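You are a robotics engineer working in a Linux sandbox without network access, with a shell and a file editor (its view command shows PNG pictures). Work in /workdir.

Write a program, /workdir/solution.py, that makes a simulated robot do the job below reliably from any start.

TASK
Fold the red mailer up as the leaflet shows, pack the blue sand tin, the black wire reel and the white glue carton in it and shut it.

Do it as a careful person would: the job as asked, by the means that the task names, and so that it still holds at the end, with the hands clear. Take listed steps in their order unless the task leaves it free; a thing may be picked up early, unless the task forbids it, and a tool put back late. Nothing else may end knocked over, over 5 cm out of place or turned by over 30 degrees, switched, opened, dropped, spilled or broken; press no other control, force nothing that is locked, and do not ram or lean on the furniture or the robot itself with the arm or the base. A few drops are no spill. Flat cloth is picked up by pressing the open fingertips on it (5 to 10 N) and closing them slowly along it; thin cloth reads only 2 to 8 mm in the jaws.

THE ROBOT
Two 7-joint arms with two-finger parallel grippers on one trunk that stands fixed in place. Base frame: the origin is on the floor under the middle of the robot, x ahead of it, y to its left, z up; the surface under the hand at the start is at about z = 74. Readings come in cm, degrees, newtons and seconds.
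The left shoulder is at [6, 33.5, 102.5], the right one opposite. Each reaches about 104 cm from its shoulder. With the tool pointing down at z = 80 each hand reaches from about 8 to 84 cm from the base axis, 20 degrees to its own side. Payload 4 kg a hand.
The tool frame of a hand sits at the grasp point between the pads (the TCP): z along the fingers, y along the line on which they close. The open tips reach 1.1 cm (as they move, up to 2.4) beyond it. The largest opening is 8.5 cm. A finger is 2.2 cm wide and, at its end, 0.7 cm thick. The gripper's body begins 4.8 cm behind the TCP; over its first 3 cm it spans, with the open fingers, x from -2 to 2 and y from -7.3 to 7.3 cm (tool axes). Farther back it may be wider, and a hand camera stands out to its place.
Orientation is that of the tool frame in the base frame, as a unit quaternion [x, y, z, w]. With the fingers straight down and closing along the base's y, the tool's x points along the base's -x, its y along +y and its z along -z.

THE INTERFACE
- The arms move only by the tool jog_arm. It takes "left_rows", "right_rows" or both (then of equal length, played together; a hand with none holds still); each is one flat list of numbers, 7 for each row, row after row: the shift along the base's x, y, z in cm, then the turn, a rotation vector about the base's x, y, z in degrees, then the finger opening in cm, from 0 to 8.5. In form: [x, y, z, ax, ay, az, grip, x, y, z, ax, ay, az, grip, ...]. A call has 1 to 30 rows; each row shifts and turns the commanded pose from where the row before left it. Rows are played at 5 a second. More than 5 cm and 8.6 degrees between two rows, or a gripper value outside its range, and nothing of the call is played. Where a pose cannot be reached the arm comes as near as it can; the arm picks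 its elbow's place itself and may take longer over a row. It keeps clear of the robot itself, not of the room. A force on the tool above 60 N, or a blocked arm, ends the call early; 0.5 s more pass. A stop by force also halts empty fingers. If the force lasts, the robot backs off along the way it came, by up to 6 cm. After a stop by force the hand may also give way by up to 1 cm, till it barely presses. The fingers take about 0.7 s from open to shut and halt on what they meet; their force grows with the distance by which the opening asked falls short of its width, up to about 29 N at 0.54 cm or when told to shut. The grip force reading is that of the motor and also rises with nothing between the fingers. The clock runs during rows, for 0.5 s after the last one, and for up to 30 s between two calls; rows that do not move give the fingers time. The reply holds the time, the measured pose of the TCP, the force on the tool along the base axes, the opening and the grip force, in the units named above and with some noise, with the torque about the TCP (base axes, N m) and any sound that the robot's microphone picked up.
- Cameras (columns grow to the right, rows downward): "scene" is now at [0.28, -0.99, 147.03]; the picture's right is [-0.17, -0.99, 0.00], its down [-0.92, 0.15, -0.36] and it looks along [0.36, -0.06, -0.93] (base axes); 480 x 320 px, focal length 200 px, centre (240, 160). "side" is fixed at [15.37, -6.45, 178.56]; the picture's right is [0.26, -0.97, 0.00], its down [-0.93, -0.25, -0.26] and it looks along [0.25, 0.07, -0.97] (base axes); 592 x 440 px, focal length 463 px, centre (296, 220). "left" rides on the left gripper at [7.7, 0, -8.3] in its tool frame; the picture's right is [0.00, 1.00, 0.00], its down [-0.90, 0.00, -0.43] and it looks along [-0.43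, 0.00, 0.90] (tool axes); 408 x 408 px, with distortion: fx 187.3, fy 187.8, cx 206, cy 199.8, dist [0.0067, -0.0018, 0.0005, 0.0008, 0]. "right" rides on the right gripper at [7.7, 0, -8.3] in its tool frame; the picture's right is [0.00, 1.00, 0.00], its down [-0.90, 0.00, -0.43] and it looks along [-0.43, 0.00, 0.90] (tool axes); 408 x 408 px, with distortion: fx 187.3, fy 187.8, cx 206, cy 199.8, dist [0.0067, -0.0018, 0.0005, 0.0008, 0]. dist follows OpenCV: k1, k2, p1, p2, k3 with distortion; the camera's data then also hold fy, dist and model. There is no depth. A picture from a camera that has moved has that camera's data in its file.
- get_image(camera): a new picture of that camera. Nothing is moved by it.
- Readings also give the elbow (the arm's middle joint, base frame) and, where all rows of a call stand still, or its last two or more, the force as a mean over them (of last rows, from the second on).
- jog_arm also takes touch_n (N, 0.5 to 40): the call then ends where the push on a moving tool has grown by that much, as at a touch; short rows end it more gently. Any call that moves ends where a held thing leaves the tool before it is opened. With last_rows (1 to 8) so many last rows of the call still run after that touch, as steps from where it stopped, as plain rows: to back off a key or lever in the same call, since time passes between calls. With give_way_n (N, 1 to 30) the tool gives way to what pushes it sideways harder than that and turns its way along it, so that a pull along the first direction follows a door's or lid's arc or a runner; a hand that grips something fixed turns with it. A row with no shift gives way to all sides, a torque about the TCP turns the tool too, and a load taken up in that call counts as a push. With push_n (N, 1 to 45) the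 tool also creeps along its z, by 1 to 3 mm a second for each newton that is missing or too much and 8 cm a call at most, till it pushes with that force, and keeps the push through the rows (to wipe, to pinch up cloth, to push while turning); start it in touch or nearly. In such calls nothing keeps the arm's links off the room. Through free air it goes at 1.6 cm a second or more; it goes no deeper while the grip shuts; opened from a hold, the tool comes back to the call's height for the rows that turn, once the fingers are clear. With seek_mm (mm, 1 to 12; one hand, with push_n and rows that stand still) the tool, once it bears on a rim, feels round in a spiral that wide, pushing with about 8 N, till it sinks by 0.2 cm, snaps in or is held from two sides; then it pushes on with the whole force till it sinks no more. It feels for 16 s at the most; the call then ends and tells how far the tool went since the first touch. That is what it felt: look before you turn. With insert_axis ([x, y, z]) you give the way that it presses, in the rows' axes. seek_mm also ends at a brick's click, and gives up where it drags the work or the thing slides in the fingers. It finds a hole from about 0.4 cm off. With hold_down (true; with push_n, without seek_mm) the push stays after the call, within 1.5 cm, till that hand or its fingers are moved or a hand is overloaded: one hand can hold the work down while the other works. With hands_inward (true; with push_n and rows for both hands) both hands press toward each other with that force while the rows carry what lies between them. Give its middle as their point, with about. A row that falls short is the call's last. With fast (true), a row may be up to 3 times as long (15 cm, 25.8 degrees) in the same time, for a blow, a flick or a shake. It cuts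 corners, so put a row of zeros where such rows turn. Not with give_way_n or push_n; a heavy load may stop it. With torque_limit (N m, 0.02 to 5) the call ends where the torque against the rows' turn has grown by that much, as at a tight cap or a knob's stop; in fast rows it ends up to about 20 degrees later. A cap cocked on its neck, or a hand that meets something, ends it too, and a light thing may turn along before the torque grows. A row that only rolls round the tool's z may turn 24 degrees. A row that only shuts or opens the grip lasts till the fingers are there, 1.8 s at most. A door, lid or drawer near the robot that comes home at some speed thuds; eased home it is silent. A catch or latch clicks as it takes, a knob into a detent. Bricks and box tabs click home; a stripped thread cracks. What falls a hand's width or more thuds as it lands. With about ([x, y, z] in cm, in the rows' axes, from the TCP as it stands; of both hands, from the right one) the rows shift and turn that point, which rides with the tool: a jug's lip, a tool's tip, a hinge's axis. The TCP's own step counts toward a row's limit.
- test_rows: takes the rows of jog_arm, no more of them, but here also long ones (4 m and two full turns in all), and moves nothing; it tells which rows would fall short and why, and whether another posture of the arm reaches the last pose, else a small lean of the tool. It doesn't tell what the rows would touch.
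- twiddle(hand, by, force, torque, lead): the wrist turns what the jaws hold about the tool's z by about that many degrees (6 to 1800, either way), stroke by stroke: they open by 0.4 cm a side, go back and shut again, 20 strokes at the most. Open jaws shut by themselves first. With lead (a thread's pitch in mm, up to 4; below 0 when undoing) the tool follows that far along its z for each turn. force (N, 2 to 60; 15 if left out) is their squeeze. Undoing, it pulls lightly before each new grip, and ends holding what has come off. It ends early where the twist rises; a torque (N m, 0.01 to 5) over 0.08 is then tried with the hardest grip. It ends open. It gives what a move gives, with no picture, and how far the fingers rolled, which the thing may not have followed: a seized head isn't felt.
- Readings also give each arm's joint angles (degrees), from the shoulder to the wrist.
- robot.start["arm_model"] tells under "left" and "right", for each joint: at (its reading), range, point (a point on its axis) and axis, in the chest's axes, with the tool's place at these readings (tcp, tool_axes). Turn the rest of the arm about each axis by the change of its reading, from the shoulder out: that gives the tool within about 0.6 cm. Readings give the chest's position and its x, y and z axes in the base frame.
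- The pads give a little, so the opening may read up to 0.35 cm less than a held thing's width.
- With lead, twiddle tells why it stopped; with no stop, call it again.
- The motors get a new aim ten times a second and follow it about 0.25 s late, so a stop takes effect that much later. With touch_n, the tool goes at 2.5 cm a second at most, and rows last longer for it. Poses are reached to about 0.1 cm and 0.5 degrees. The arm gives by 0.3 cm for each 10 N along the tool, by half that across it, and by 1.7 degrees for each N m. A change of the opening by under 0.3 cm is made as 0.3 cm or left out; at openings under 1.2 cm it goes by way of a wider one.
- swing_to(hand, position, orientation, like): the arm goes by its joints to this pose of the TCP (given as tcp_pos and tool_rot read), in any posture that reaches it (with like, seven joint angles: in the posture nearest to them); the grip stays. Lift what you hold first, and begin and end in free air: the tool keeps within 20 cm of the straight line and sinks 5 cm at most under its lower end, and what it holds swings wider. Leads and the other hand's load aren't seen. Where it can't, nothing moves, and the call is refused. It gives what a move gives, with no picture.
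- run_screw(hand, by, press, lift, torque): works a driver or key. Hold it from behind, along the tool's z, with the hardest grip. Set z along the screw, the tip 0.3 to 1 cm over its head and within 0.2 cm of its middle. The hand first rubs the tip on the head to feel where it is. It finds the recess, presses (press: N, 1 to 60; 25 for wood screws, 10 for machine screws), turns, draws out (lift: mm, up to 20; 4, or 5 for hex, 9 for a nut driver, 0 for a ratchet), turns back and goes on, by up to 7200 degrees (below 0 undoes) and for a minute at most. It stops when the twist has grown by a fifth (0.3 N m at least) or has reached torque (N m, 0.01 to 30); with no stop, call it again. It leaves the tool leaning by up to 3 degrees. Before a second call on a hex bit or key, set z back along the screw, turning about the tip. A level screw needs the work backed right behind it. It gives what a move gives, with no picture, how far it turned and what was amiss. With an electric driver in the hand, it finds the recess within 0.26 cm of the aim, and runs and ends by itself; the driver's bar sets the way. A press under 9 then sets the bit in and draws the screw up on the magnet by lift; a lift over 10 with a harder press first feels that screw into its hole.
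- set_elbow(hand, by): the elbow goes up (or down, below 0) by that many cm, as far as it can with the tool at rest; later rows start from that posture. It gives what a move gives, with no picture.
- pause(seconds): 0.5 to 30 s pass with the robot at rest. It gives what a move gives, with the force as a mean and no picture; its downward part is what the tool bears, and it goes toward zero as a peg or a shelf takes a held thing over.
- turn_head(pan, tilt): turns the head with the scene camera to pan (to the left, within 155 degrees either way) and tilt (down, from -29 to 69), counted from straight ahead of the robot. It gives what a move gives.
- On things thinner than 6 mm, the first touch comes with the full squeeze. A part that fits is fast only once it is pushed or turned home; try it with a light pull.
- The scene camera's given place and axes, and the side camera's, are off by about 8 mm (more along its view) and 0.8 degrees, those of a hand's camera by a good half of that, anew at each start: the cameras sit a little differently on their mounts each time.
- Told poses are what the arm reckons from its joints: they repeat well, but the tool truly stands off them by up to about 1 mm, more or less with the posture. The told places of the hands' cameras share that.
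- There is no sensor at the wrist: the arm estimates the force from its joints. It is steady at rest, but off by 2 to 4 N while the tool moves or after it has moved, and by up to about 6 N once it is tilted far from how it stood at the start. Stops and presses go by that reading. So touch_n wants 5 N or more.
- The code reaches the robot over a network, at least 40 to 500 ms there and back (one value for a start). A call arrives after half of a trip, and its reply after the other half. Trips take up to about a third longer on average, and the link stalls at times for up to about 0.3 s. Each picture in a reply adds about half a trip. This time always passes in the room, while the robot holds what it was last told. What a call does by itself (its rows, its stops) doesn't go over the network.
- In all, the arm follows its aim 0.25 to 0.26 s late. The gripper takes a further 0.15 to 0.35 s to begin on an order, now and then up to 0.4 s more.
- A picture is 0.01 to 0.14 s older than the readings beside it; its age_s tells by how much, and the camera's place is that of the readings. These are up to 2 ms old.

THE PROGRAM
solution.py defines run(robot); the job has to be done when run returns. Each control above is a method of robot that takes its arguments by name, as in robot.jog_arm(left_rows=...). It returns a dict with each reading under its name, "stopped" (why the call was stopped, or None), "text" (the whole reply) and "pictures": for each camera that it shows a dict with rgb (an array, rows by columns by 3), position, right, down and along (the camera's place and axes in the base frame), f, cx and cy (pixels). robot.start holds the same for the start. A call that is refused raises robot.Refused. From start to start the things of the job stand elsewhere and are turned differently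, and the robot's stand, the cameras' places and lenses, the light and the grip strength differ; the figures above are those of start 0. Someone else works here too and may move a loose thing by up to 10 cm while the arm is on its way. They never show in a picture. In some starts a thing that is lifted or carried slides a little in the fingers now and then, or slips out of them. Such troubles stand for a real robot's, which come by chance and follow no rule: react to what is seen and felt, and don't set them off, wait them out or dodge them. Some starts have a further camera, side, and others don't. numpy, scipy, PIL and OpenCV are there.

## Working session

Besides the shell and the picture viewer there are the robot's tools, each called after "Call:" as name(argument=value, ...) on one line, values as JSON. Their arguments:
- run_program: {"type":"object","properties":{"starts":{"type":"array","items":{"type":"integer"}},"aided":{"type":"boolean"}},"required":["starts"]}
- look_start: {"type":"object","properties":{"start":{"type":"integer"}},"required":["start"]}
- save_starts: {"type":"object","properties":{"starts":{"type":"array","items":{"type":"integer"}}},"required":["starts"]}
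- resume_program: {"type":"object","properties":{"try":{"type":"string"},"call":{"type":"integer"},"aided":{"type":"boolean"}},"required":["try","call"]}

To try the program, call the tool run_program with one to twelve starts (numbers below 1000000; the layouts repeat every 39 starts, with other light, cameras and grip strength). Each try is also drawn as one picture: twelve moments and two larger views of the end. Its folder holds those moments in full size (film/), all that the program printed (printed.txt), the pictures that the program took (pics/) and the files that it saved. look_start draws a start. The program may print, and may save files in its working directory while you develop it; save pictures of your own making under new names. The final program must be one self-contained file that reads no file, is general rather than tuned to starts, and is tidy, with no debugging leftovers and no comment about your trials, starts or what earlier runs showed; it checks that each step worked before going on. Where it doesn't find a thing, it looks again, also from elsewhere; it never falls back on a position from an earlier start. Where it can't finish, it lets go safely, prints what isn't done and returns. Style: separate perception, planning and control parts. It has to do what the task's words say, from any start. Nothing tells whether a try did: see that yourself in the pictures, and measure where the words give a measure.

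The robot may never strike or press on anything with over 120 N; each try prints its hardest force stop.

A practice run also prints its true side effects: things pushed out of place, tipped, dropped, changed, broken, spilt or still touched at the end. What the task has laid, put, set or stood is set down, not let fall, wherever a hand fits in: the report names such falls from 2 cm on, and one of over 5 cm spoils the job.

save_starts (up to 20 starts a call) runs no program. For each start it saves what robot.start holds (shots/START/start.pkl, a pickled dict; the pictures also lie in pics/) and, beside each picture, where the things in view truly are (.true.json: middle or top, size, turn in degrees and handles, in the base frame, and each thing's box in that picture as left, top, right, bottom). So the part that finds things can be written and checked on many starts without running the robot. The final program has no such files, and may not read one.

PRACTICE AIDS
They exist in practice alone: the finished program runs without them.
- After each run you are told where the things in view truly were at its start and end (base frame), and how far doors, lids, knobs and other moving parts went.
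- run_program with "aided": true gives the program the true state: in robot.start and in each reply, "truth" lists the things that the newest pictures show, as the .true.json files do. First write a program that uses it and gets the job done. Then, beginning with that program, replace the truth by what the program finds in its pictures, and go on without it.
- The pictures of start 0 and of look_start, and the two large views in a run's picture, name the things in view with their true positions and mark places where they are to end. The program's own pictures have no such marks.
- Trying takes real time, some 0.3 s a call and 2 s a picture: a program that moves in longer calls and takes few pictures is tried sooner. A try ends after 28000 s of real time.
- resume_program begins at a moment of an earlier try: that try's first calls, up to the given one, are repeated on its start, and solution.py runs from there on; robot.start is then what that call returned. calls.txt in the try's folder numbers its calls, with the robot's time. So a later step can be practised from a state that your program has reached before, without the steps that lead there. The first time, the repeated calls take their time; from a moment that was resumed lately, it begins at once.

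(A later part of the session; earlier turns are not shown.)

```bash
cd /workdir; ls; wc -l src/*.py
```

```text
arm.py
build.sh
dev.py
e1.py
e2.py
edges.json
fitik.py
lay.py
loc.py
mk.sh
mont.py
p1.py
p2.py
p2_worked.py
pics
rect.py
runs
shots
sim.py
solution.py
src
start0
survey.py
t1.py
t2.py
t3.py
t4.py
table.py
v
v1.py
  116 src/a_head.py
  296 src/b_see.py
  497 src/c_plan.py
  181 src/d_control.py
  230 src/e_job.py
  110 src/z_dev.py
 1430 total
```

```bash
cd /workdir; cat src/a_head.py; cat src/c_plan.py
```

```text
"""Folds the red mailer up, packs the tin, the reel and the carton in it, and shuts it.

The parts: the things (shapes and frames), perception (pictures to places and fold angles),
planning (places to paths), control (paths to rows), and the job (steps, checks and repeats).
Lengths are in cm, angles in degrees, forces in N.
"""
import re
from collections import namedtuple
from contextlib import suppress
from functools import partial

import cv2
import numpy as np
from scipy.spatial.transform import Rotation

# ======================================================================================
# The things
# ======================================================================================

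X, Y, Z = np.eye(3)
HANDS = {'left': 1, 'right': -1}
OTHER = {'left': 'right', 'right': 'left'}
TABLE = 74.0

# The mailer's die-cut, in its own frame: origin under the middle of the base, x toward the lid.
CARD = 0.28
SKIN = CARD / 2
DEPTH, WIDTH = 5.65, 9.33           # half sizes of the base
END_WALL, SIDE_WALL, WALL_TOP, INNER_WALL = 5.8, 5.8, 0.67, 5.55
EAR_CREASE, WING_CREASE = 9.0, 8.21
LID, TUCK = 10.96, 5.08
RIM = SKIN + END_WALL               # height of the lid's crease when the walls stand
FLAP_REACH = 22.3                   # of the flat side flaps, from the middle of the base
LID_REACH = 28.6                    # of the flat lid with its tuck flap

Panel = namedtuple('Panel', 'parent outline hinge axis')
Item = namedtuple('Item', 'length width height round')
GOODS = {'blue sand tin': Item(5.0, 5.0, 3.1, True),
         'black wire reel': Item(4.8, 4.8, 2.6, True),
         'white glue carton': Item(6.6, 3.2, 2.6, False)}
BOARD = 1.0                         # thickness of the board that the goods come on


class Trouble(Exception):
    """A step didn't go as planned."""


class Touched(Trouble):
    """A hand that was feeling its way met something."""


def cos_sin(angle):
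    return np.cos(np.radians(angle)), np.sin(np.radians(angle))


def turn_about(axis, angle=1.0):
    """The rotation matrix for a turn about an axis, or for a rotation vector."""
    return cv2.Rodrigues(np.radians(angle) * np.asarray(axis, float))[0]


def turn_between(start, goal):
    """The rotation vector that takes one orientation to another."""
    return Rotation.from_matrix(goal @ start.T).as_rotvec(degrees=True)


def wrapped(angle):
    return (angle + 180) % 360 - 180


def die_cut():
    """The panels of the blank, parents first. A positive angle folds a panel up."""
    def strip(x0, x1, y0, y1):
        return np.array([(x0, y0), (x1, y0), (x1, y1), (x0, y1)])

    lid = DEPTH + END_WALL
    tuck = lid + LID
    top = WIDTH + SIDE_WALL
    inner = top + WALL_TOP
    ear = np.array([(5.98, 9.0), (11.27, 9.0), (11.27, 11.8), (9.7, 14.15), (5.98, 14.15)])
    wing = np.array([(11.8, 8.21), (12.4, 9.7), (13.7, 11.3), (15.2, 12.4), (16.8, 13.1), (20.1, 13.1),
                     (21.75, 8.21)])
    half_tuck = np.array([(0, 7.65), (3.6, 7.65), (4.65, 7.2), (TUCK, 6.1)]) + (tuck, 0)
    inner_wall = np.array([(-5.3, 0), (5.3, 0), (5.05, INNER_WALL), (-5.05, INNER_WALL)]) + (0, inner)
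    panels = {
        'base': Panel(None, strip(-DEPTH, DEPTH, -WIDTH, WIDTH), None, None),
        'front wall': Panel('base', strip(-lid, -DEPTH, -EAR_CREASE, EAR_CREASE), -DEPTH * X, Y),
        'back wall': Panel('base', strip(DEPTH, lid, -EAR_CREASE, EAR_CREASE), DEPTH * X, -Y),
        'lid': Panel('back wall', strip(lid, tuck, -WING_CREASE, WING_CREASE), lid * X, -Y),
        'tuck flap': Panel('lid', np.vstack([half_tuck, half_tuck[::-1] * (1, -1)]), tuck * X, -Y)}
    for side, sign in HANDS.items():
        for name, parent, outline, crease in (
                ('front ear', 'front wall', ear * (-1, 1), EAR_CREASE),
                ('back ear', 'back wall', ear, EAR_CREASE),
                ('lid wing', 'lid', wing, WING_CREASE),
                ('outer wall', 'base', strip(-DEPTH, DEPTH, WIDTH, top), WIDTH),
                ('wall top', f'{side} outer wall', strip(-5.3, 5.3, top, inner), top),
                ('inner wall', f'{side} wall top', inner_wall, inner)):
            panels[f'{side} {name}'] = Panel(parent, outline * (1, sign), crease * sign * Y, sign * X)
    return panels


PANELS = die_cut()
FOLDS = list(PANELS)[1:]


def place_panels(mailer):
    """The axes and origins of all panels, for a mailer given by x, y, heading and fold angles."""
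    placed = {'base': (turn_about(Z, mailer['heading']), np.array([mailer['x'], mailer['y'], TABLE + SKIN]))}
    for name in FOLDS:
        panel = PANELS[name]
        axes, origin = placed[panel.parent]
        folded = axes @ turn_about(panel.axis, mailer[name])
        placed[name] = folded, origin + (axes - folded) @ panel.hinge
    return [np.array(part) for part in zip(*placed.values())]



# ======================================================================================
# Planning
# ======================================================================================

FINGER_SIDE, FINGER_BACK = 1.1, 0.6     # from the middle of the shut tips to their faces
WRIST = 31.0                            # behind the TCP
SHOULDERS = {hand: np.array([6.0, 33.5 * sign, 102.5]) for hand, sign in HANDS.items()}
EASY_REACH = 28.0, 70.0                 # from shoulder to wrist
LOW_GRIP, HIGH_GRIP = 2.3, 3.5          # on the front wall of the empty and of the packed mailer
CLEAR = 8.0                             # the height at which the goods pass over the walls

Pose = namedtuple('Pose', 'hand place axes grip')
Berth = namedtuple('Berth', 'x y tilt lean')
BERTHS = {'blue sand tin': Berth(2.3, -3.9, 8, 12),
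          'black wire reel': Berth(2.3, 2.7, -2, 12),
          'white glue carton': Berth(-2.7, 0.0, 0, -5)}


class Move:
    """Paths that the hands follow together, waypoint by waypoint, in rows of at most step cm and turn degrees.

    It ends with a wait of so many seconds. With touch, it ends where a hand meets that force.
    With laden, losing what the fingers hold is a trouble.
    """

    def __init__(self, *paths, step=4.0, turn=8.0, wait=0.0, touch=None, laden=False):
        self.paths = [[path] if isinstance(path, Pose) else path for path in paths]
        self.step, self.turn, self.wait, self.touch, self.laden = step, turn, wait, touch, laden


def tool_axes(turn, lean):
    """Fingers down, the camera turned away from +x, and the wrist leant toward +x and +y."""
    return turn_about(X, -lean[1]) @ turn_about(Y, lean[0]) @ turn_about(Z, turn) @ turn_about(X, 180)


def tip_reach(grip):
    """How far the fingertips stand beyond the TCP at this opening."""
    return np.sqrt(5.75 ** 2 - (grip / 2 - 0.57) ** 2) - 3.32


def leading_corner(axes, way):
    """From the middle of the shut tips to their corner that leads when they move this way."""
    return axes[:, :2] @ (np.clip(6 * (way @ axes[:, :2]), -1, 1) * (FINGER_SIDE, FINGER_BACK))


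class Frame:
    """Makes a hand's poses from places of its fingertips in the mailer's frame.

    Unless told otherwise, the frame is mirrored so that +y is the side of the mailer next to that hand.
    """

    def __init__(self, mailer, hand, mirror=None):
        self.hand = hand
        self.mirror = mirror or HANDS[hand] * (1 if abs(wrapped(mailer['heading'])) < 90 else -1)
        self.side = 'left' if self.mirror > 0 else 'right'
        self.origin = np.array([mailer['x'], mailer['y'], TABLE])
        self.axes = turn_about(Z, mailer['heading'])

    def __call__(self, tip, turn=0, lean=(0, 0), grip=0.0, lead=None, pitch=0):
        """With lead, tip is the place of the corner that leads that way; pitch turns the tool about y."""
        axes = turn_about(Y, pitch) @ tool_axes(turn, lean)
        tip = np.asarray(tip, float) - (0 if lead is None else leading_corner(axes, lead))
        flip = np.diag([1, self.mirror, 1])
        axes = self.axes @ flip @ axes @ flip
        return Pose(self.hand, self.origin + self.axes @ flip @ tip - tip_reach(grip) * axes[:, 2], axes, grip)


def reach_margin(poses):
    """By how much the worst of these poses lies within easy reach."""
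    spans = [np.linalg.norm(pose.place - WRIST * pose.axes[:, 2] - SHOULDERS[pose.hand]) for pose in poses]
    return min(min(spans) - EASY_REACH[0], EASY_REACH[1] - max(spans))


def easier(plan):
    """Of the plans for the two hands, the one that the arms reach better."""
    return max((list(plan(hand)) for hand in HANDS),
               key=lambda moves: reach_margin(pose for move in moves for path in move.paths for pose in path))


def lookout(spot, hand, turn=0, outward=35, distance=30.0):
    """A pose from which the hand's camera sees a spot, leant back if the arm is too short otherwise."""
    at = Frame({**spot, 'heading': 0}, hand)
    poses = [at(4 * Z - distance * tool_axes(turn, (back, outward))[:, 2], turn, (back, outward))
             for back in range(0, -36, -5)]
    return max(poses, key=lambda pose: min(reach_margin([pose]), 0))


def work_place(room, heading):
    """Where on the table the arms reach the mailer well, and its flaps have room."""
    behind = LID_REACH + 2 if heading == 0 else WIDTH
    ahead = WIDTH + 1 if heading == 270 else DEPTH + 1
    return {'x': max(min(49.0, room.far - behind), room.near + ahead),
            'y': max(room.right + FLAP_REACH + 2.5, 12.0), 'heading': heading}


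def packing_place(mailer, room):
    """The work place, moved toward the goods as far as the right arm needs it."""
    places = [{'x': mailer['x'], 'y': y, 'heading': 180}
              for y in np.linspace(mailer['y'], min(room.right + 18, mailer['y']), 6)]
    return max(places, key=lambda place: min(reach_margin(berth_pose(place, name, CLEAR, 0) for name in GOODS), 0))


# ---------------------------------------------------------------- front and back wall

def on_base(at, x, z):
    """The pose that holds the base down, in line with the push on the front wall. Depth gives force."""
    return at((x, 2.5, z), lean=(10, 40), lead=-Z)


def lift_front_wall(mailer, hand, squeeze):
    """Holds the base down, and lifts the front wall by friction on its edge until the crease gives."""
    at, aid = Frame(mailer, hand), Frame(mailer, OTHER[hand])

    def on_edge(angle, depth, lean, height=SKIN):
        (c, s), (u, v) = cos_sin(angle), cos_sin(lean)
        x = -DEPTH - (END_WALL - depth) * c - FINGER_SIDE * u + height * v
        z = SKIN + (END_WALL - depth * (angle > 20)) * s - FINGER_SIDE * v - height * u
        return at((x, -2.5, z), lean=(-lean, 0))

    yield Move([at((-13.6, -2.5, z)) for z in (10, 0.8)], [on_base(aid, 2, z) for z in (10, 0.8)])
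    yield Move(at((-13.6, -2.5, -0.1)), on_base(aid, 1.4, -1.8), step=0.6)
    yield Move([on_edge(0, 0, 0, 0.18), on_edge(0, squeeze, 1.5 * squeeze)],
               [on_base(aid, 1.4, -1.8), on_base(aid, 1.4 - 0.3 * squeeze, -1.8)], step=0.4)
    yield Move([on_edge(angle, depth, lean) for angle, depth, lean in (
        (2, squeeze, 7), (4, squeeze, 12), (6, squeeze, 16), (9, squeeze, 18), (13, squeeze, 18), (18, squeeze, 18),
        (25, 1.5, 14), (32, 1.2, 10), (40, 1.0, 5), (50, 0.9, 0), (58, 0.8, 0))], wait=1)
    yield Move([at((-13, -2.5, 4.7)), at((-13, -2.5, 5)), at((-12, 5, 14))],
               [on_base(aid, 1.4, z) for z in (-1.8, 0.8, 10)])


def fold_front_wall(mailer, hand):
    """Presses the front wall so far over the base that it springs back to upright."""
    at, aid = Frame(mailer, hand), Frame(mailer, OTHER[hand])

    def on_edge(angle, depth=0.8, drop=1.3):
        c, s = cos_sin(angle)
        return at((-DEPTH - (END_WALL - depth) * c - FINGER_SIDE, 5, END_WALL * s - drop))

    def on_face(angle, depth=0.2):
        c, s = cos_sin(angle)
        push = np.array([s, 0, c])
        return at((-DEPTH - 4.7 * c, 5, SKIN + 4.7 * s) + (depth - SKIN) * push, lead=push)

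    yield Move([at((-13.6, 5, z)) for z in (10, 0.8)], [on_base(aid, 2, z) for z in (10, 0.8)])
    yield Move(at((-13.4, 5, 0.2)), on_base(aid, 1.4, -1.8), step=0.6)
    yield Move([on_edge(12, 0.7, 1.05), *map(on_edge, range(22, 93, 10)), *map(on_face, range(100, 165, 10)),
                on_face(165, 1.2)], wait=6)
    yield Move([*map(on_face, range(160, 89, -10)), at((-9.5, 5, 4.7)), at((-9.5, 7, 13))])
    yield Move([on_base(aid, 1.4, 0.8), on_base(aid, 2, 12)])


def crease_back_wall(mailer, hand):
    """Holds the back wall down, and swings the base up by the front wall until the crease gives."""
    at, aid = Frame(mailer, hand), Frame(mailer, OTHER[hand])

    def on_back_wall(y, z):
        return aid((9.8, y, z), lean=(0, 35), lead=-Z)

    def swung(angle):
        (c, s), (u, v) = cos_sin(angle), cos_sin(angle / 4)
        return at((DEPTH - 2 * DEPTH * c + 2.06 * v, 3, SKIN + 2 * DEPTH * s + 2.06 * u), -90, (angle / 4, 0))

    yield Move(at((-DEPTH, 3, 12), -90, grip=5), on_back_wall(12, 14))
    yield Move(at((-DEPTH, 3, 3.5), -90, grip=5), touch=15)
    yield Move(swung(0), on_back_wall(9, 6), wait=0.8)
    yield Move([on_back_wall(5, z) for z in (4, 0.8, -0.9)])
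    yield Move([swung(angle) for angle in range(10, 71, 10)], wait=3, laden=True)
    yield Move([on_back_wall(5, 1), on_back_wall(18, 8), on_back_wall(22, 16)], laden=True)
    yield Move([swung(angle) for angle in range(60, -1, -10)], laden=True)
    yield Move(at((-DEPTH, 3, 3.5), -90, grip=4), wait=0.4)
    yield Move(at((-DEPTH, 5, 13), -90, grip=4))


def behind_lid(at, angle, radius=12.2, y=11.2, lean=55, turn=-80, depth=0.0):
    """The pose that pushes the lid and back wall, raised by this angle, from behind; at first by a wing."""
    c, s = cos_sin(angle)
    push, lean = np.array([-s, 0, c]), (-8 * (lean > 25), lean)
    depth -= SKIN + leading_corner(tool_axes(turn, lean), push) @ push
    return at((DEPTH + radius * c, y, SKIN + radius * s) + depth * push, turn, lean)


def raise_back_wall(mailer, hand):
    """Holds the base down, and sweeps the lid up from below a wing."""
    at, aid = Frame(mailer, hand), Frame(mailer, OTHER[hand])

    def beside_wall(z):
        return aid((-2, 7.5, z), 90, (-5, 33), lead=-Z)

    yield Move([at((0, 22, 16), -90, (-8, 30)), at((17, 20, 8), -90, (-8, 55)), at((17.5, 17, 1.8), -90, (-8, 55))],
               [aid((-2, 16, 16), 90, (0, 30)), *map(beside_wall, (10, 0.8, -1.3))])
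    yield Move([at((17.5, 10.8, 1.8), -90, (-8, 55)), *(behind_lid(at, angle) for angle in range(20, 109, 8))], wait=2)
    yield Move([*(behind_lid(at, angle) for angle in range(100, 39, -10)), behind_lid(at, 40, y=20)])
    yield Move([behind_lid(at, 45, y=22), at((2, 24, 20), -60, (0, 35))], [beside_wall(3), beside_wall(12)])


def fold_back_wall(mailer, hand):
    """Holds a side flap down, slides down behind the lid, and presses the back wall over the base."""
    at, aid = Frame(mailer, hand), Frame(mailer, OTHER[hand])

    def on_flap(z):
        return aid((-2.5, 14.6, z), 90, (0, 35), 3.6, lead=-Z)

    way = [*(behind_lid(at, angle, turn=np.interp(angle, (70, 120), (-80, 0))) for angle in range(40, 126, 10)),
           behind_lid(at, 128, 8.3, 7.6, 42, 0), behind_lid(at, 132, 5.8, 5.5, 30, 0),
           *(behind_lid(at, angle, 4.3, 4, 15, 0) for angle in (135, 145, 155))]
    yield Move([at((2, 24, 20), -60, (0, 35)), behind_lid(at, 35, y=21), behind_lid(at, 35)],
               [on_flap(z) for z in (12, 1.2, -1.4)])
    yield Move(way, step=2.5)
    yield Move(behind_lid(at, 165, 4.2, 4, 15, 0, 1.6), step=0.6, wait=8)
    yield Move([*way[:2:-1], at((13, 20, 14), -60, (-8, 45))], step=2.5)
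    yield Move(at((2, 24, 20), -40, (0, 30)), on_flap(12))


def carry(mailer, hand, goal, room, height):
    """Takes the mailer by its front wall to a goal; it turns where its flaps are clear of other things."""
    start, end = (np.array([place[key] for key in PLACE], float) for place in (mailer, goal))
    end[2] = start[2] + wrapped(end[2] - start[2] - 45) + 45
    x, y = max(start[0], min(end[0], room.far - FLAP_REACH - 2)), max(start[1], end[1])
    stations = np.array([start, (start[0], y, start[2]), (x, y, start[2]), (x, y, end[2]), end])
    if abs(end[2] - start[2]) < 45:
        stations = stations[[0, 1, 4]]
    turn = min((-90, 90), key=lambda turn: abs(wrapped((start[2] + end[2]) / 2 + turn + 30 * HANDS[hand])))

    def held(place, lift=0.0, grip=0.0, x=-DEPTH):
        return Frame(dict(zip(PLACE, place)), hand, 1)((x, 0, height + lift), turn, grip=grip)

    sign = HANDS[OTHER[hand]]
    aside = {'x': end[0], 'y': sign * max(sign * start[1], sign * end[1] + 7)}
    yield Move([held(start, 23, 4.5, -9), held(start, 11, 4.5, -7), held(start, 5, 4.5)], lookout(aside, OTHER[hand]))
    yield Move(held(start, 1.2, 4.5), touch=15)
    yield Move(held(start, -0.1), wait=0.8)
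    yield Move([held(place) for a, b in zip(stations, stations[1:])
                for place in np.linspace(a, b, 2 + int(abs(b[2] - a[2]) / 5))[1:]], step=2, turn=5, laden=True)
    yield Move(held(end, 1.0, 3.5), wait=0.6)
    yield Move([held(end, 8, 3.5), held(end, 23, 3.5, -9)])


# ---------------------------------------------------------------- ears and side walls

def on_front_wall(at, height, lift=0.0, grip=0.0, roll=0):
    """The pose that holds the front wall while the other hand works; open, it comes and goes along itself."""
    return at((-DEPTH - max(lift - 11, 0) * 0.3, 2 + 0.3 * lift * (grip > 0), height + lift), 90, (0, 18 + roll), grip)


def take_hold(mailer, hand, height):
    at = Frame(mailer, hand)
    yield Move([on_front_wall(at, height, lift, 4.5) for lift in (22, 11, 5)])
    yield Move(on_front_wall(at, height, 1.2, 4.5), touch=15)
    yield Move(on_front_wall(at, height), wait=0.8)


def let_go(mailer, hand, height):
    at = Frame(mailer, hand)
    yield Move(on_front_wall(at, height, 1.2, 3.5), wait=0.4)
    yield Move([on_front_wall(at, height, lift, 3.5) for lift in (11, 22)])


def fold_ears(mailer, hand):
    """Sweeps both ears of one side so far in that they spring back to the side wall's line."""
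    at = Frame(mailer, hand)
    for end, lean in ((1, (-20, 28)), (-1, (0, 28))):
        def on_ear(angle):
            c, s = cos_sin(angle)
            push = np.array([-end * c, -s, 0])
            touch = (end * (DEPTH - 4.3 * s), EAR_CREASE + 4.3 * c, 1.5) - SKIN * push
            return at(touch - leading_corner(tool_axes(90, lean), push) * (1, 1, 0), 90, lean)

        yield Move([at(tip, 90, lean) for tip in ((0, 20, 11), (end * 11.5, 18, 8), (end * 11.5, 13.4, 1.5))], step=3)
        yield Move([on_ear(angle) for angle in np.linspace(0, 154, 16)], step=1.5, wait=5)
        yield Move([*map(on_ear, range(140, 59, -10)), at((0, 16, 4), 90, lean), at((0, 19, 10), 90, lean)], step=2)
    yield Move(at((-2, 22, 17), 150, (0, 25)))


def right_back_wall(at):
    """Nudges the back wall upright by a wing; while it leans out, its ears stand in the way of the side walls."""
    def behind_wing(x, y):
        return at((x, y, 12.5), 150, (0, 55), lead=-X)

    yield Move([behind_wing(10, 20), behind_wing(10, 11.5)], step=3)
    yield Move(behind_wing(4.4, 11.5), step=1, wait=1)
    yield Move([behind_wing(7, 11.5), behind_wing(7, 19)], step=2)


def roll_side_wall(mailer, hand, held):
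    """Scoops a side flap up, rolls it over the ears and pinches it shut; held is the other hand's frame."""
    at = Frame(mailer, hand)

    def middle(y, z, lean=0.0, grip=0.0, x=-0.5):
        return at((x, y, z), 180, (0, lean), grip)

    def corner(y, z, lean, x):
        u, v = cos_sin(lean)
        return middle(y + FINGER_BACK * u, z - FINGER_BACK * v, lean, 0, x)

    def under_flap(angle):
        c, s = cos_sin(angle)
        radius = np.interp(angle, (65, 87), (10.9, 7.9))
        return corner(WIDTH + radius * c + SKIN * s, SKIN + radius * s - SKIN * c,
                      np.interp(angle, (15, 33), (36, 45)), np.interp(angle, (40, 80), (-3.5, -1.5)))

    def past_wall_top(angle, radius=1.4, lean=45):
        c, s = cos_sin(91 + angle)
        radius += WALL_TOP
        return corner(WIDTH - 0.1 + radius * c + SKIN * s, RIM + radius * s - SKIN * c, lean, -1.5)

    def astride(angle, grip=None, radius=3.4):
        """The inner finger bears on the inner wall, which points this way; the outer one backs the outer wall."""
        c, s = cos_sin(angle)
        lean = min(20, (270 - angle) * 0.35)
        across = np.array(cos_sin(-lean))
        touch = (WIDTH, RIM) + WALL_TOP * np.array(cos_sin(min(angle, 182))) + radius * np.array([c, s])
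        touch += SKIN * np.array([s, -c]) + FINGER_BACK * across * (angle < 180 - lean)
        grip = (WIDTH + 0.17 - touch[0]) / across[0] if grip is None else grip
        return middle(*(touch + grip / 2 * across), lean, grip)

    def pinch(y, z, lean=0):
        return middle(y, z, lean, 1.0)._replace(grip=0.0)

    yield from right_back_wall(at)
    yield Move(middle(24, 12, 30, 0, -3.5))
    yield Move(corner(22.5, 2.2, 36, -3.5), on_front_wall(held, LOW_GRIP, 2.5, roll=4), step=2)
    yield Move(corner(20.3, 2.2, 36, -3.5), step=1.5)
    yield Move(on_front_wall(held, LOW_GRIP), step=0.7)
    yield Move([under_flap(angle) for angle in (17, 25, 33, 41, 49, 57, 65, 72, 78, 83, 87, 90)], step=1.5)
    yield Move([past_wall_top(angle) for angle in range(10, 61, 10)], step=0.3, wait=0.6)
    yield Move([past_wall_top(60, 2.3, 35), astride(148, 0)], step=0.5)
    yield Move([astride(148, 0.6 * i) for i in range(1, 8)], wait=0.4)
    yield Move([*(astride(angle, 4.3) for angle in (160, 170, 180)), *map(astride, (190, 200, 210))], step=0.35, turn=3)
    yield Move([astride(angle, radius=np.interp(angle, (210, 250), (3.4, 4.9))) for angle in range(215, 251, 5)],
               step=0.25, turn=3)
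    yield Move(middle(8.6, 1.15, 0, 1.8)._replace(grip=0.0), step=0.3, wait=0.8)
    yield Move([pinch(8.8, 1.3, 4), pinch(9, 1.3), pinch(9, 1.15)], step=0.3, turn=2, wait=0.4)
    yield Move(middle(9, 1.4, 0, 3.2), wait=0.6)
    yield Move(middle(9, 8, 0, 3.2))
    yield from seat_side_wall(mailer, hand, 0.0)


def seat_side_wall(mailer, hand, x):
    """Presses on the top of a rolled side wall, so that its tabs click into their slots."""
    at = Frame(mailer, hand)
    yield Move([at((x, 8.55, z), 180) for z in (10, 7)], step=2.5)
    yield Move(at((x, 8.55, 5.1), 180), step=0.3, wait=0.6)
    yield Move([at((x, 8.55, 10), 180), at((-2, 20, 18), 170, (0, 20))])


# ---------------------------------------------------------------- the goods

def item_pose(name, bottom, axes, grip):
    """The pose that holds an item with these axes at this place, leant as its berth needs it."""
    lean = BERTHS[name].lean
    tool = axes @ tool_axes(0, (lean, 0))
    tip = bottom + axes @ (-0.75 * np.tan(np.radians(lean)), 0, 1.1)
    return Pose('right', tip - tip_reach(GOODS[name].length) * tool[:, 2], tool, grip)


def berth_place(mailer, name, x=None, y=None):
    """The middle of an item's berth, or of another place in the mailer's frame."""
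    berth, at = BERTHS[name], Frame(mailer, 'right')
    return at.origin + at.axes @ (berth.x if x is None else x, berth.y if y is None else y, CARD)


def berth_pose(mailer, name, lift, grip, x=None, y=None):
    """The pose that holds an item over its berth, tilted so that the hand clears the side wall."""
    tilt = BERTHS[name].tilt
    lift += GOODS[name].length / 2 * abs(cos_sin(tilt)[1])
    axes = turn_about(Z, mailer['heading'] + 180) @ turn_about(X, tilt)
    return item_pose(name, berth_place(mailer, name, x, y) + lift * Z, axes, grip)


def grasp_pose(name, found, turn, lift):
    return item_pose(name, found.place + lift * Z, turn_about(Z, turn), min(GOODS[name].length + 1.8, 8.5))


def grasp_turn(name, found, neighbours):
    """The hand's turn for taking an item: within reach, clear of its neighbours, and not far from straight."""
    def merit(turn):
        pose = grasp_pose(name, found, turn, 4)
        tips = [found.place + sign * (pose.grip / 2 + 0.4) * pose.axes[:, 1] for sign in (-1, 1)]
        gaps = [np.linalg.norm((tip - place)[:2]) for tip in tips for place in neighbours]
        return min([5.0] + gaps) + min(reach_margin([pose]), 0) - abs(turn - 20) / 150

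    turns = range(-90, 171, 10) if GOODS[name].round else [found.heading + offset for offset in (-90, 90)]
    return max((wrapped(turn - 60) + 60 for turn in turns), key=merit)


def search_spots(mailer, room):
    """Places to look for the goods from: beside the mailer first, then all round it."""
    x, y = room.near + 18, room.right - 10
    return [{'x': x + dx, 'y': y + dy} for dx, dy in ((0, 0), (8, -6), (-8, -6))] + [
        {'x': mailer['x'] + 8, 'y': mailer['y'] - 5}]


def raised(pose, lift, grip=None):
    return pose._replace(place=pose.place + lift * Z, grip=pose.grip if grip is None else grip)


def pick_up(name, found, turn):
    shut = grasp_pose(name, found, turn, 0)._replace(grip=GOODS[name].length - 0.5)
    yield Move(grasp_pose(name, found, turn, 3.5))
    yield Move(grasp_pose(name, found, turn, 0), step=0.6, touch=12)
    yield Move(shut, wait=0.8)
    yield Move(raised(shut, TABLE + CLEAR - found.place[2]), step=2, laden=True)


def way_in(mailer, name, grip):
    """The way of an item in over the side wall, well away from the lid, to above its berth."""
    return [berth_pose(mailer, name, CLEAR, grip, -2.7, 21), berth_pose(mailer, name, CLEAR, grip, -2.7),
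            berth_pose(mailer, name, CLEAR, grip)]


def lower(pose):
    """Lowers a held item to where it is to stand, ever more slowly, feeling for what lies below."""
    yield Move([raised(pose, lift) for lift in (4, 3.4, 2.8, 2.2, *np.linspace(1.8, 0, 7))], step=1, touch=10, laden=True)


def release(pose, name):
    free = pose._replace(grip=GOODS[name].length + 0.6)
    yield Move(free, wait=0.6)
    yield Move(raised(free, CLEAR), step=2)


def way_out(mailer, name):
    free = GOODS[name].length + 0.6
    yield Move([berth_pose(mailer, name, 12, free, -4), berth_pose(mailer, name, 22, free, -4, 16)])


# ---------------------------------------------------------------- the lid

def fold_tuck_flap(mailer, hand):
    """Grips the tuck flap from the side and bends it; the spring that is left will hold the lid shut."""
    at = Frame(mailer, hand)

    def on_flap(angle, y=6.0, grip=0.0):
        c, s = cos_sin(angle)
        return at((DEPTH - 3.2 * s, y, RIM + LID + 3.2 * c), 90, (0, 82), grip, pitch=-angle)

    yield Move([at((3, 22, 22), 120, (0, 45), 5), on_flap(0, 14, 5)])
    yield Move(on_flap(0, 6, 5), step=2)
    yield Move(on_flap(0), wait=0.8)
    yield Move([on_flap(angle) for angle in np.linspace(8, 112, 14)], turn=6)
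    yield Move([on_flap(angle) for angle in np.linspace(104, 60, 7)])
    yield Move(on_flap(60, grip=2.5), wait=0.6)
    yield Move([on_flap(60, 16, 2.5), at((6, 21, 20), 100, (0, 55))])


def fold_wing(mailer, hand):
    """Sweeps a wing in and pinches it against the lid, so that it springs back to square."""
    at = Frame(mailer, hand)
    u, v = cos_sin(70)

    def on_wing(angle, out=0.0):
        c, s = cos_sin(angle)
        x = DEPTH - 3.6 * s + SKIN * c + FINGER_BACK * np.clip((100 - angle) / 20, 0, 1)
        grip = min(4.3, DEPTH + 0.2 - x) if angle > 100 else 4.3
        y = WING_CREASE + 3.6 * c + SKIN * s + out
        return at((x + grip / 2, y + FINGER_SIDE * u, 10.3 - FINGER_SIDE * v), 90, (0, 70), grip)

    yield Move([at((7, 22, 17), 120, (0, 50)), on_wing(-25, 8), on_wing(-25)], step=3)
    yield Move([on_wing(angle) for angle in range(-10, 101, 10)], step=0.7)
    yield Move([on_wing(angle) for angle in np.linspace(107, 158, 8)], step=0.3, wait=4)
    yield Move([*map(on_wing, (148, 138, 128, 118, 108, 100, 80)), on_wing(70, 4)], step=0.7)
    yield Move([on_wing(70, 9), at((0, 23, 18), 140, (0, 40))])


def shut_lid(mailer):
    """One finger on the lid and one on the tuck flap steer both in, while the other hand backs the mailer."""
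    at, aid = Frame(mailer, 'left', 1), Frame(mailer, 'right', 1)

    def astride(gape, bend, on_lid, on_flap, slack=0.0, lift=0.0, spread=0.0):
        """The lid gapes and its flap is bent by these angles; the fingers touch them so far from their crease."""
        lid, flap = (np.array([-c, s]) for c, s in (cos_sin(gape), cos_sin(gape - bend)))
        crease = (DEPTH, RIM) + LID * lid
        upper = crease - on_lid * lid + SKIN * np.array([lid[1], -lid[0]])
        lower = crease + on_flap * flap + SKIN * np.array([flap[1], -flap[0]])
        across = (upper - lower) / np.linalg.norm(upper - lower)
        upper, lower = upper + slack * across, lower - spread * across
        x, z = (upper + lower) / 2
        lean = -np.degrees(np.arctan2(across[1], across[0]))
        return at((x, 0, z + lift), 90, (lean, 0), np.linalg.norm(upper - lower))

    def backing(x, z, lean=55):
        return aid((x, 0, z), 90, (lean, 0), lead=-X)

    stages = np.array([(90, 55, 0.3, 3.9, 1.0, 1.5), (87, 65, 0.8, 3.9, 1.0, 0), (85, 85, 1.5, 3.9, 1.0, 0),
                       (85, 104, 2.5, 3.9, 0.3, 0), (70, 108, 2.8, 3.8, 0, 0), (50, 116, 3.2, 3.6, 0, 0),
                       (33, 124, 3.6, 3.2, 0, 0), (22, 120, 3.6, 2.7, 0, 0), (14, 110, 3.3, 1.9, 0, 0)])
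    yield Move([backing(20, 16, 30), backing(12, 5), backing(DEPTH + SKIN, 3)], step=3)
    yield Move([astride(*stages[0, :5], 9), astride(*stages[0])], step=3)
    yield Move([astride(*stage) for a, b in zip(stages, stages[1:]) for stage in np.linspace(a, b, 7)[1:]],
               step=0.8, turn=4, wait=0.4)
    yield Move([astride(*stages[-1], 0.4 * i) for i in range(1, 9)], wait=0.4)
    yield Move([astride(gape, 96 + gape, 3.3, 1.2 + 0.05 * gape, spread=3.2) for gape in (11, 8, 5, 2, 0, -2, -4)],
               step=0.5, wait=4)
    yield Move([astride(-4, 92, 3.3, 1.0, lift=lift, spread=3.2) for lift in (1, 8)],
               [backing(8, 3.5), backing(20, 16, 30)], step=2)
```

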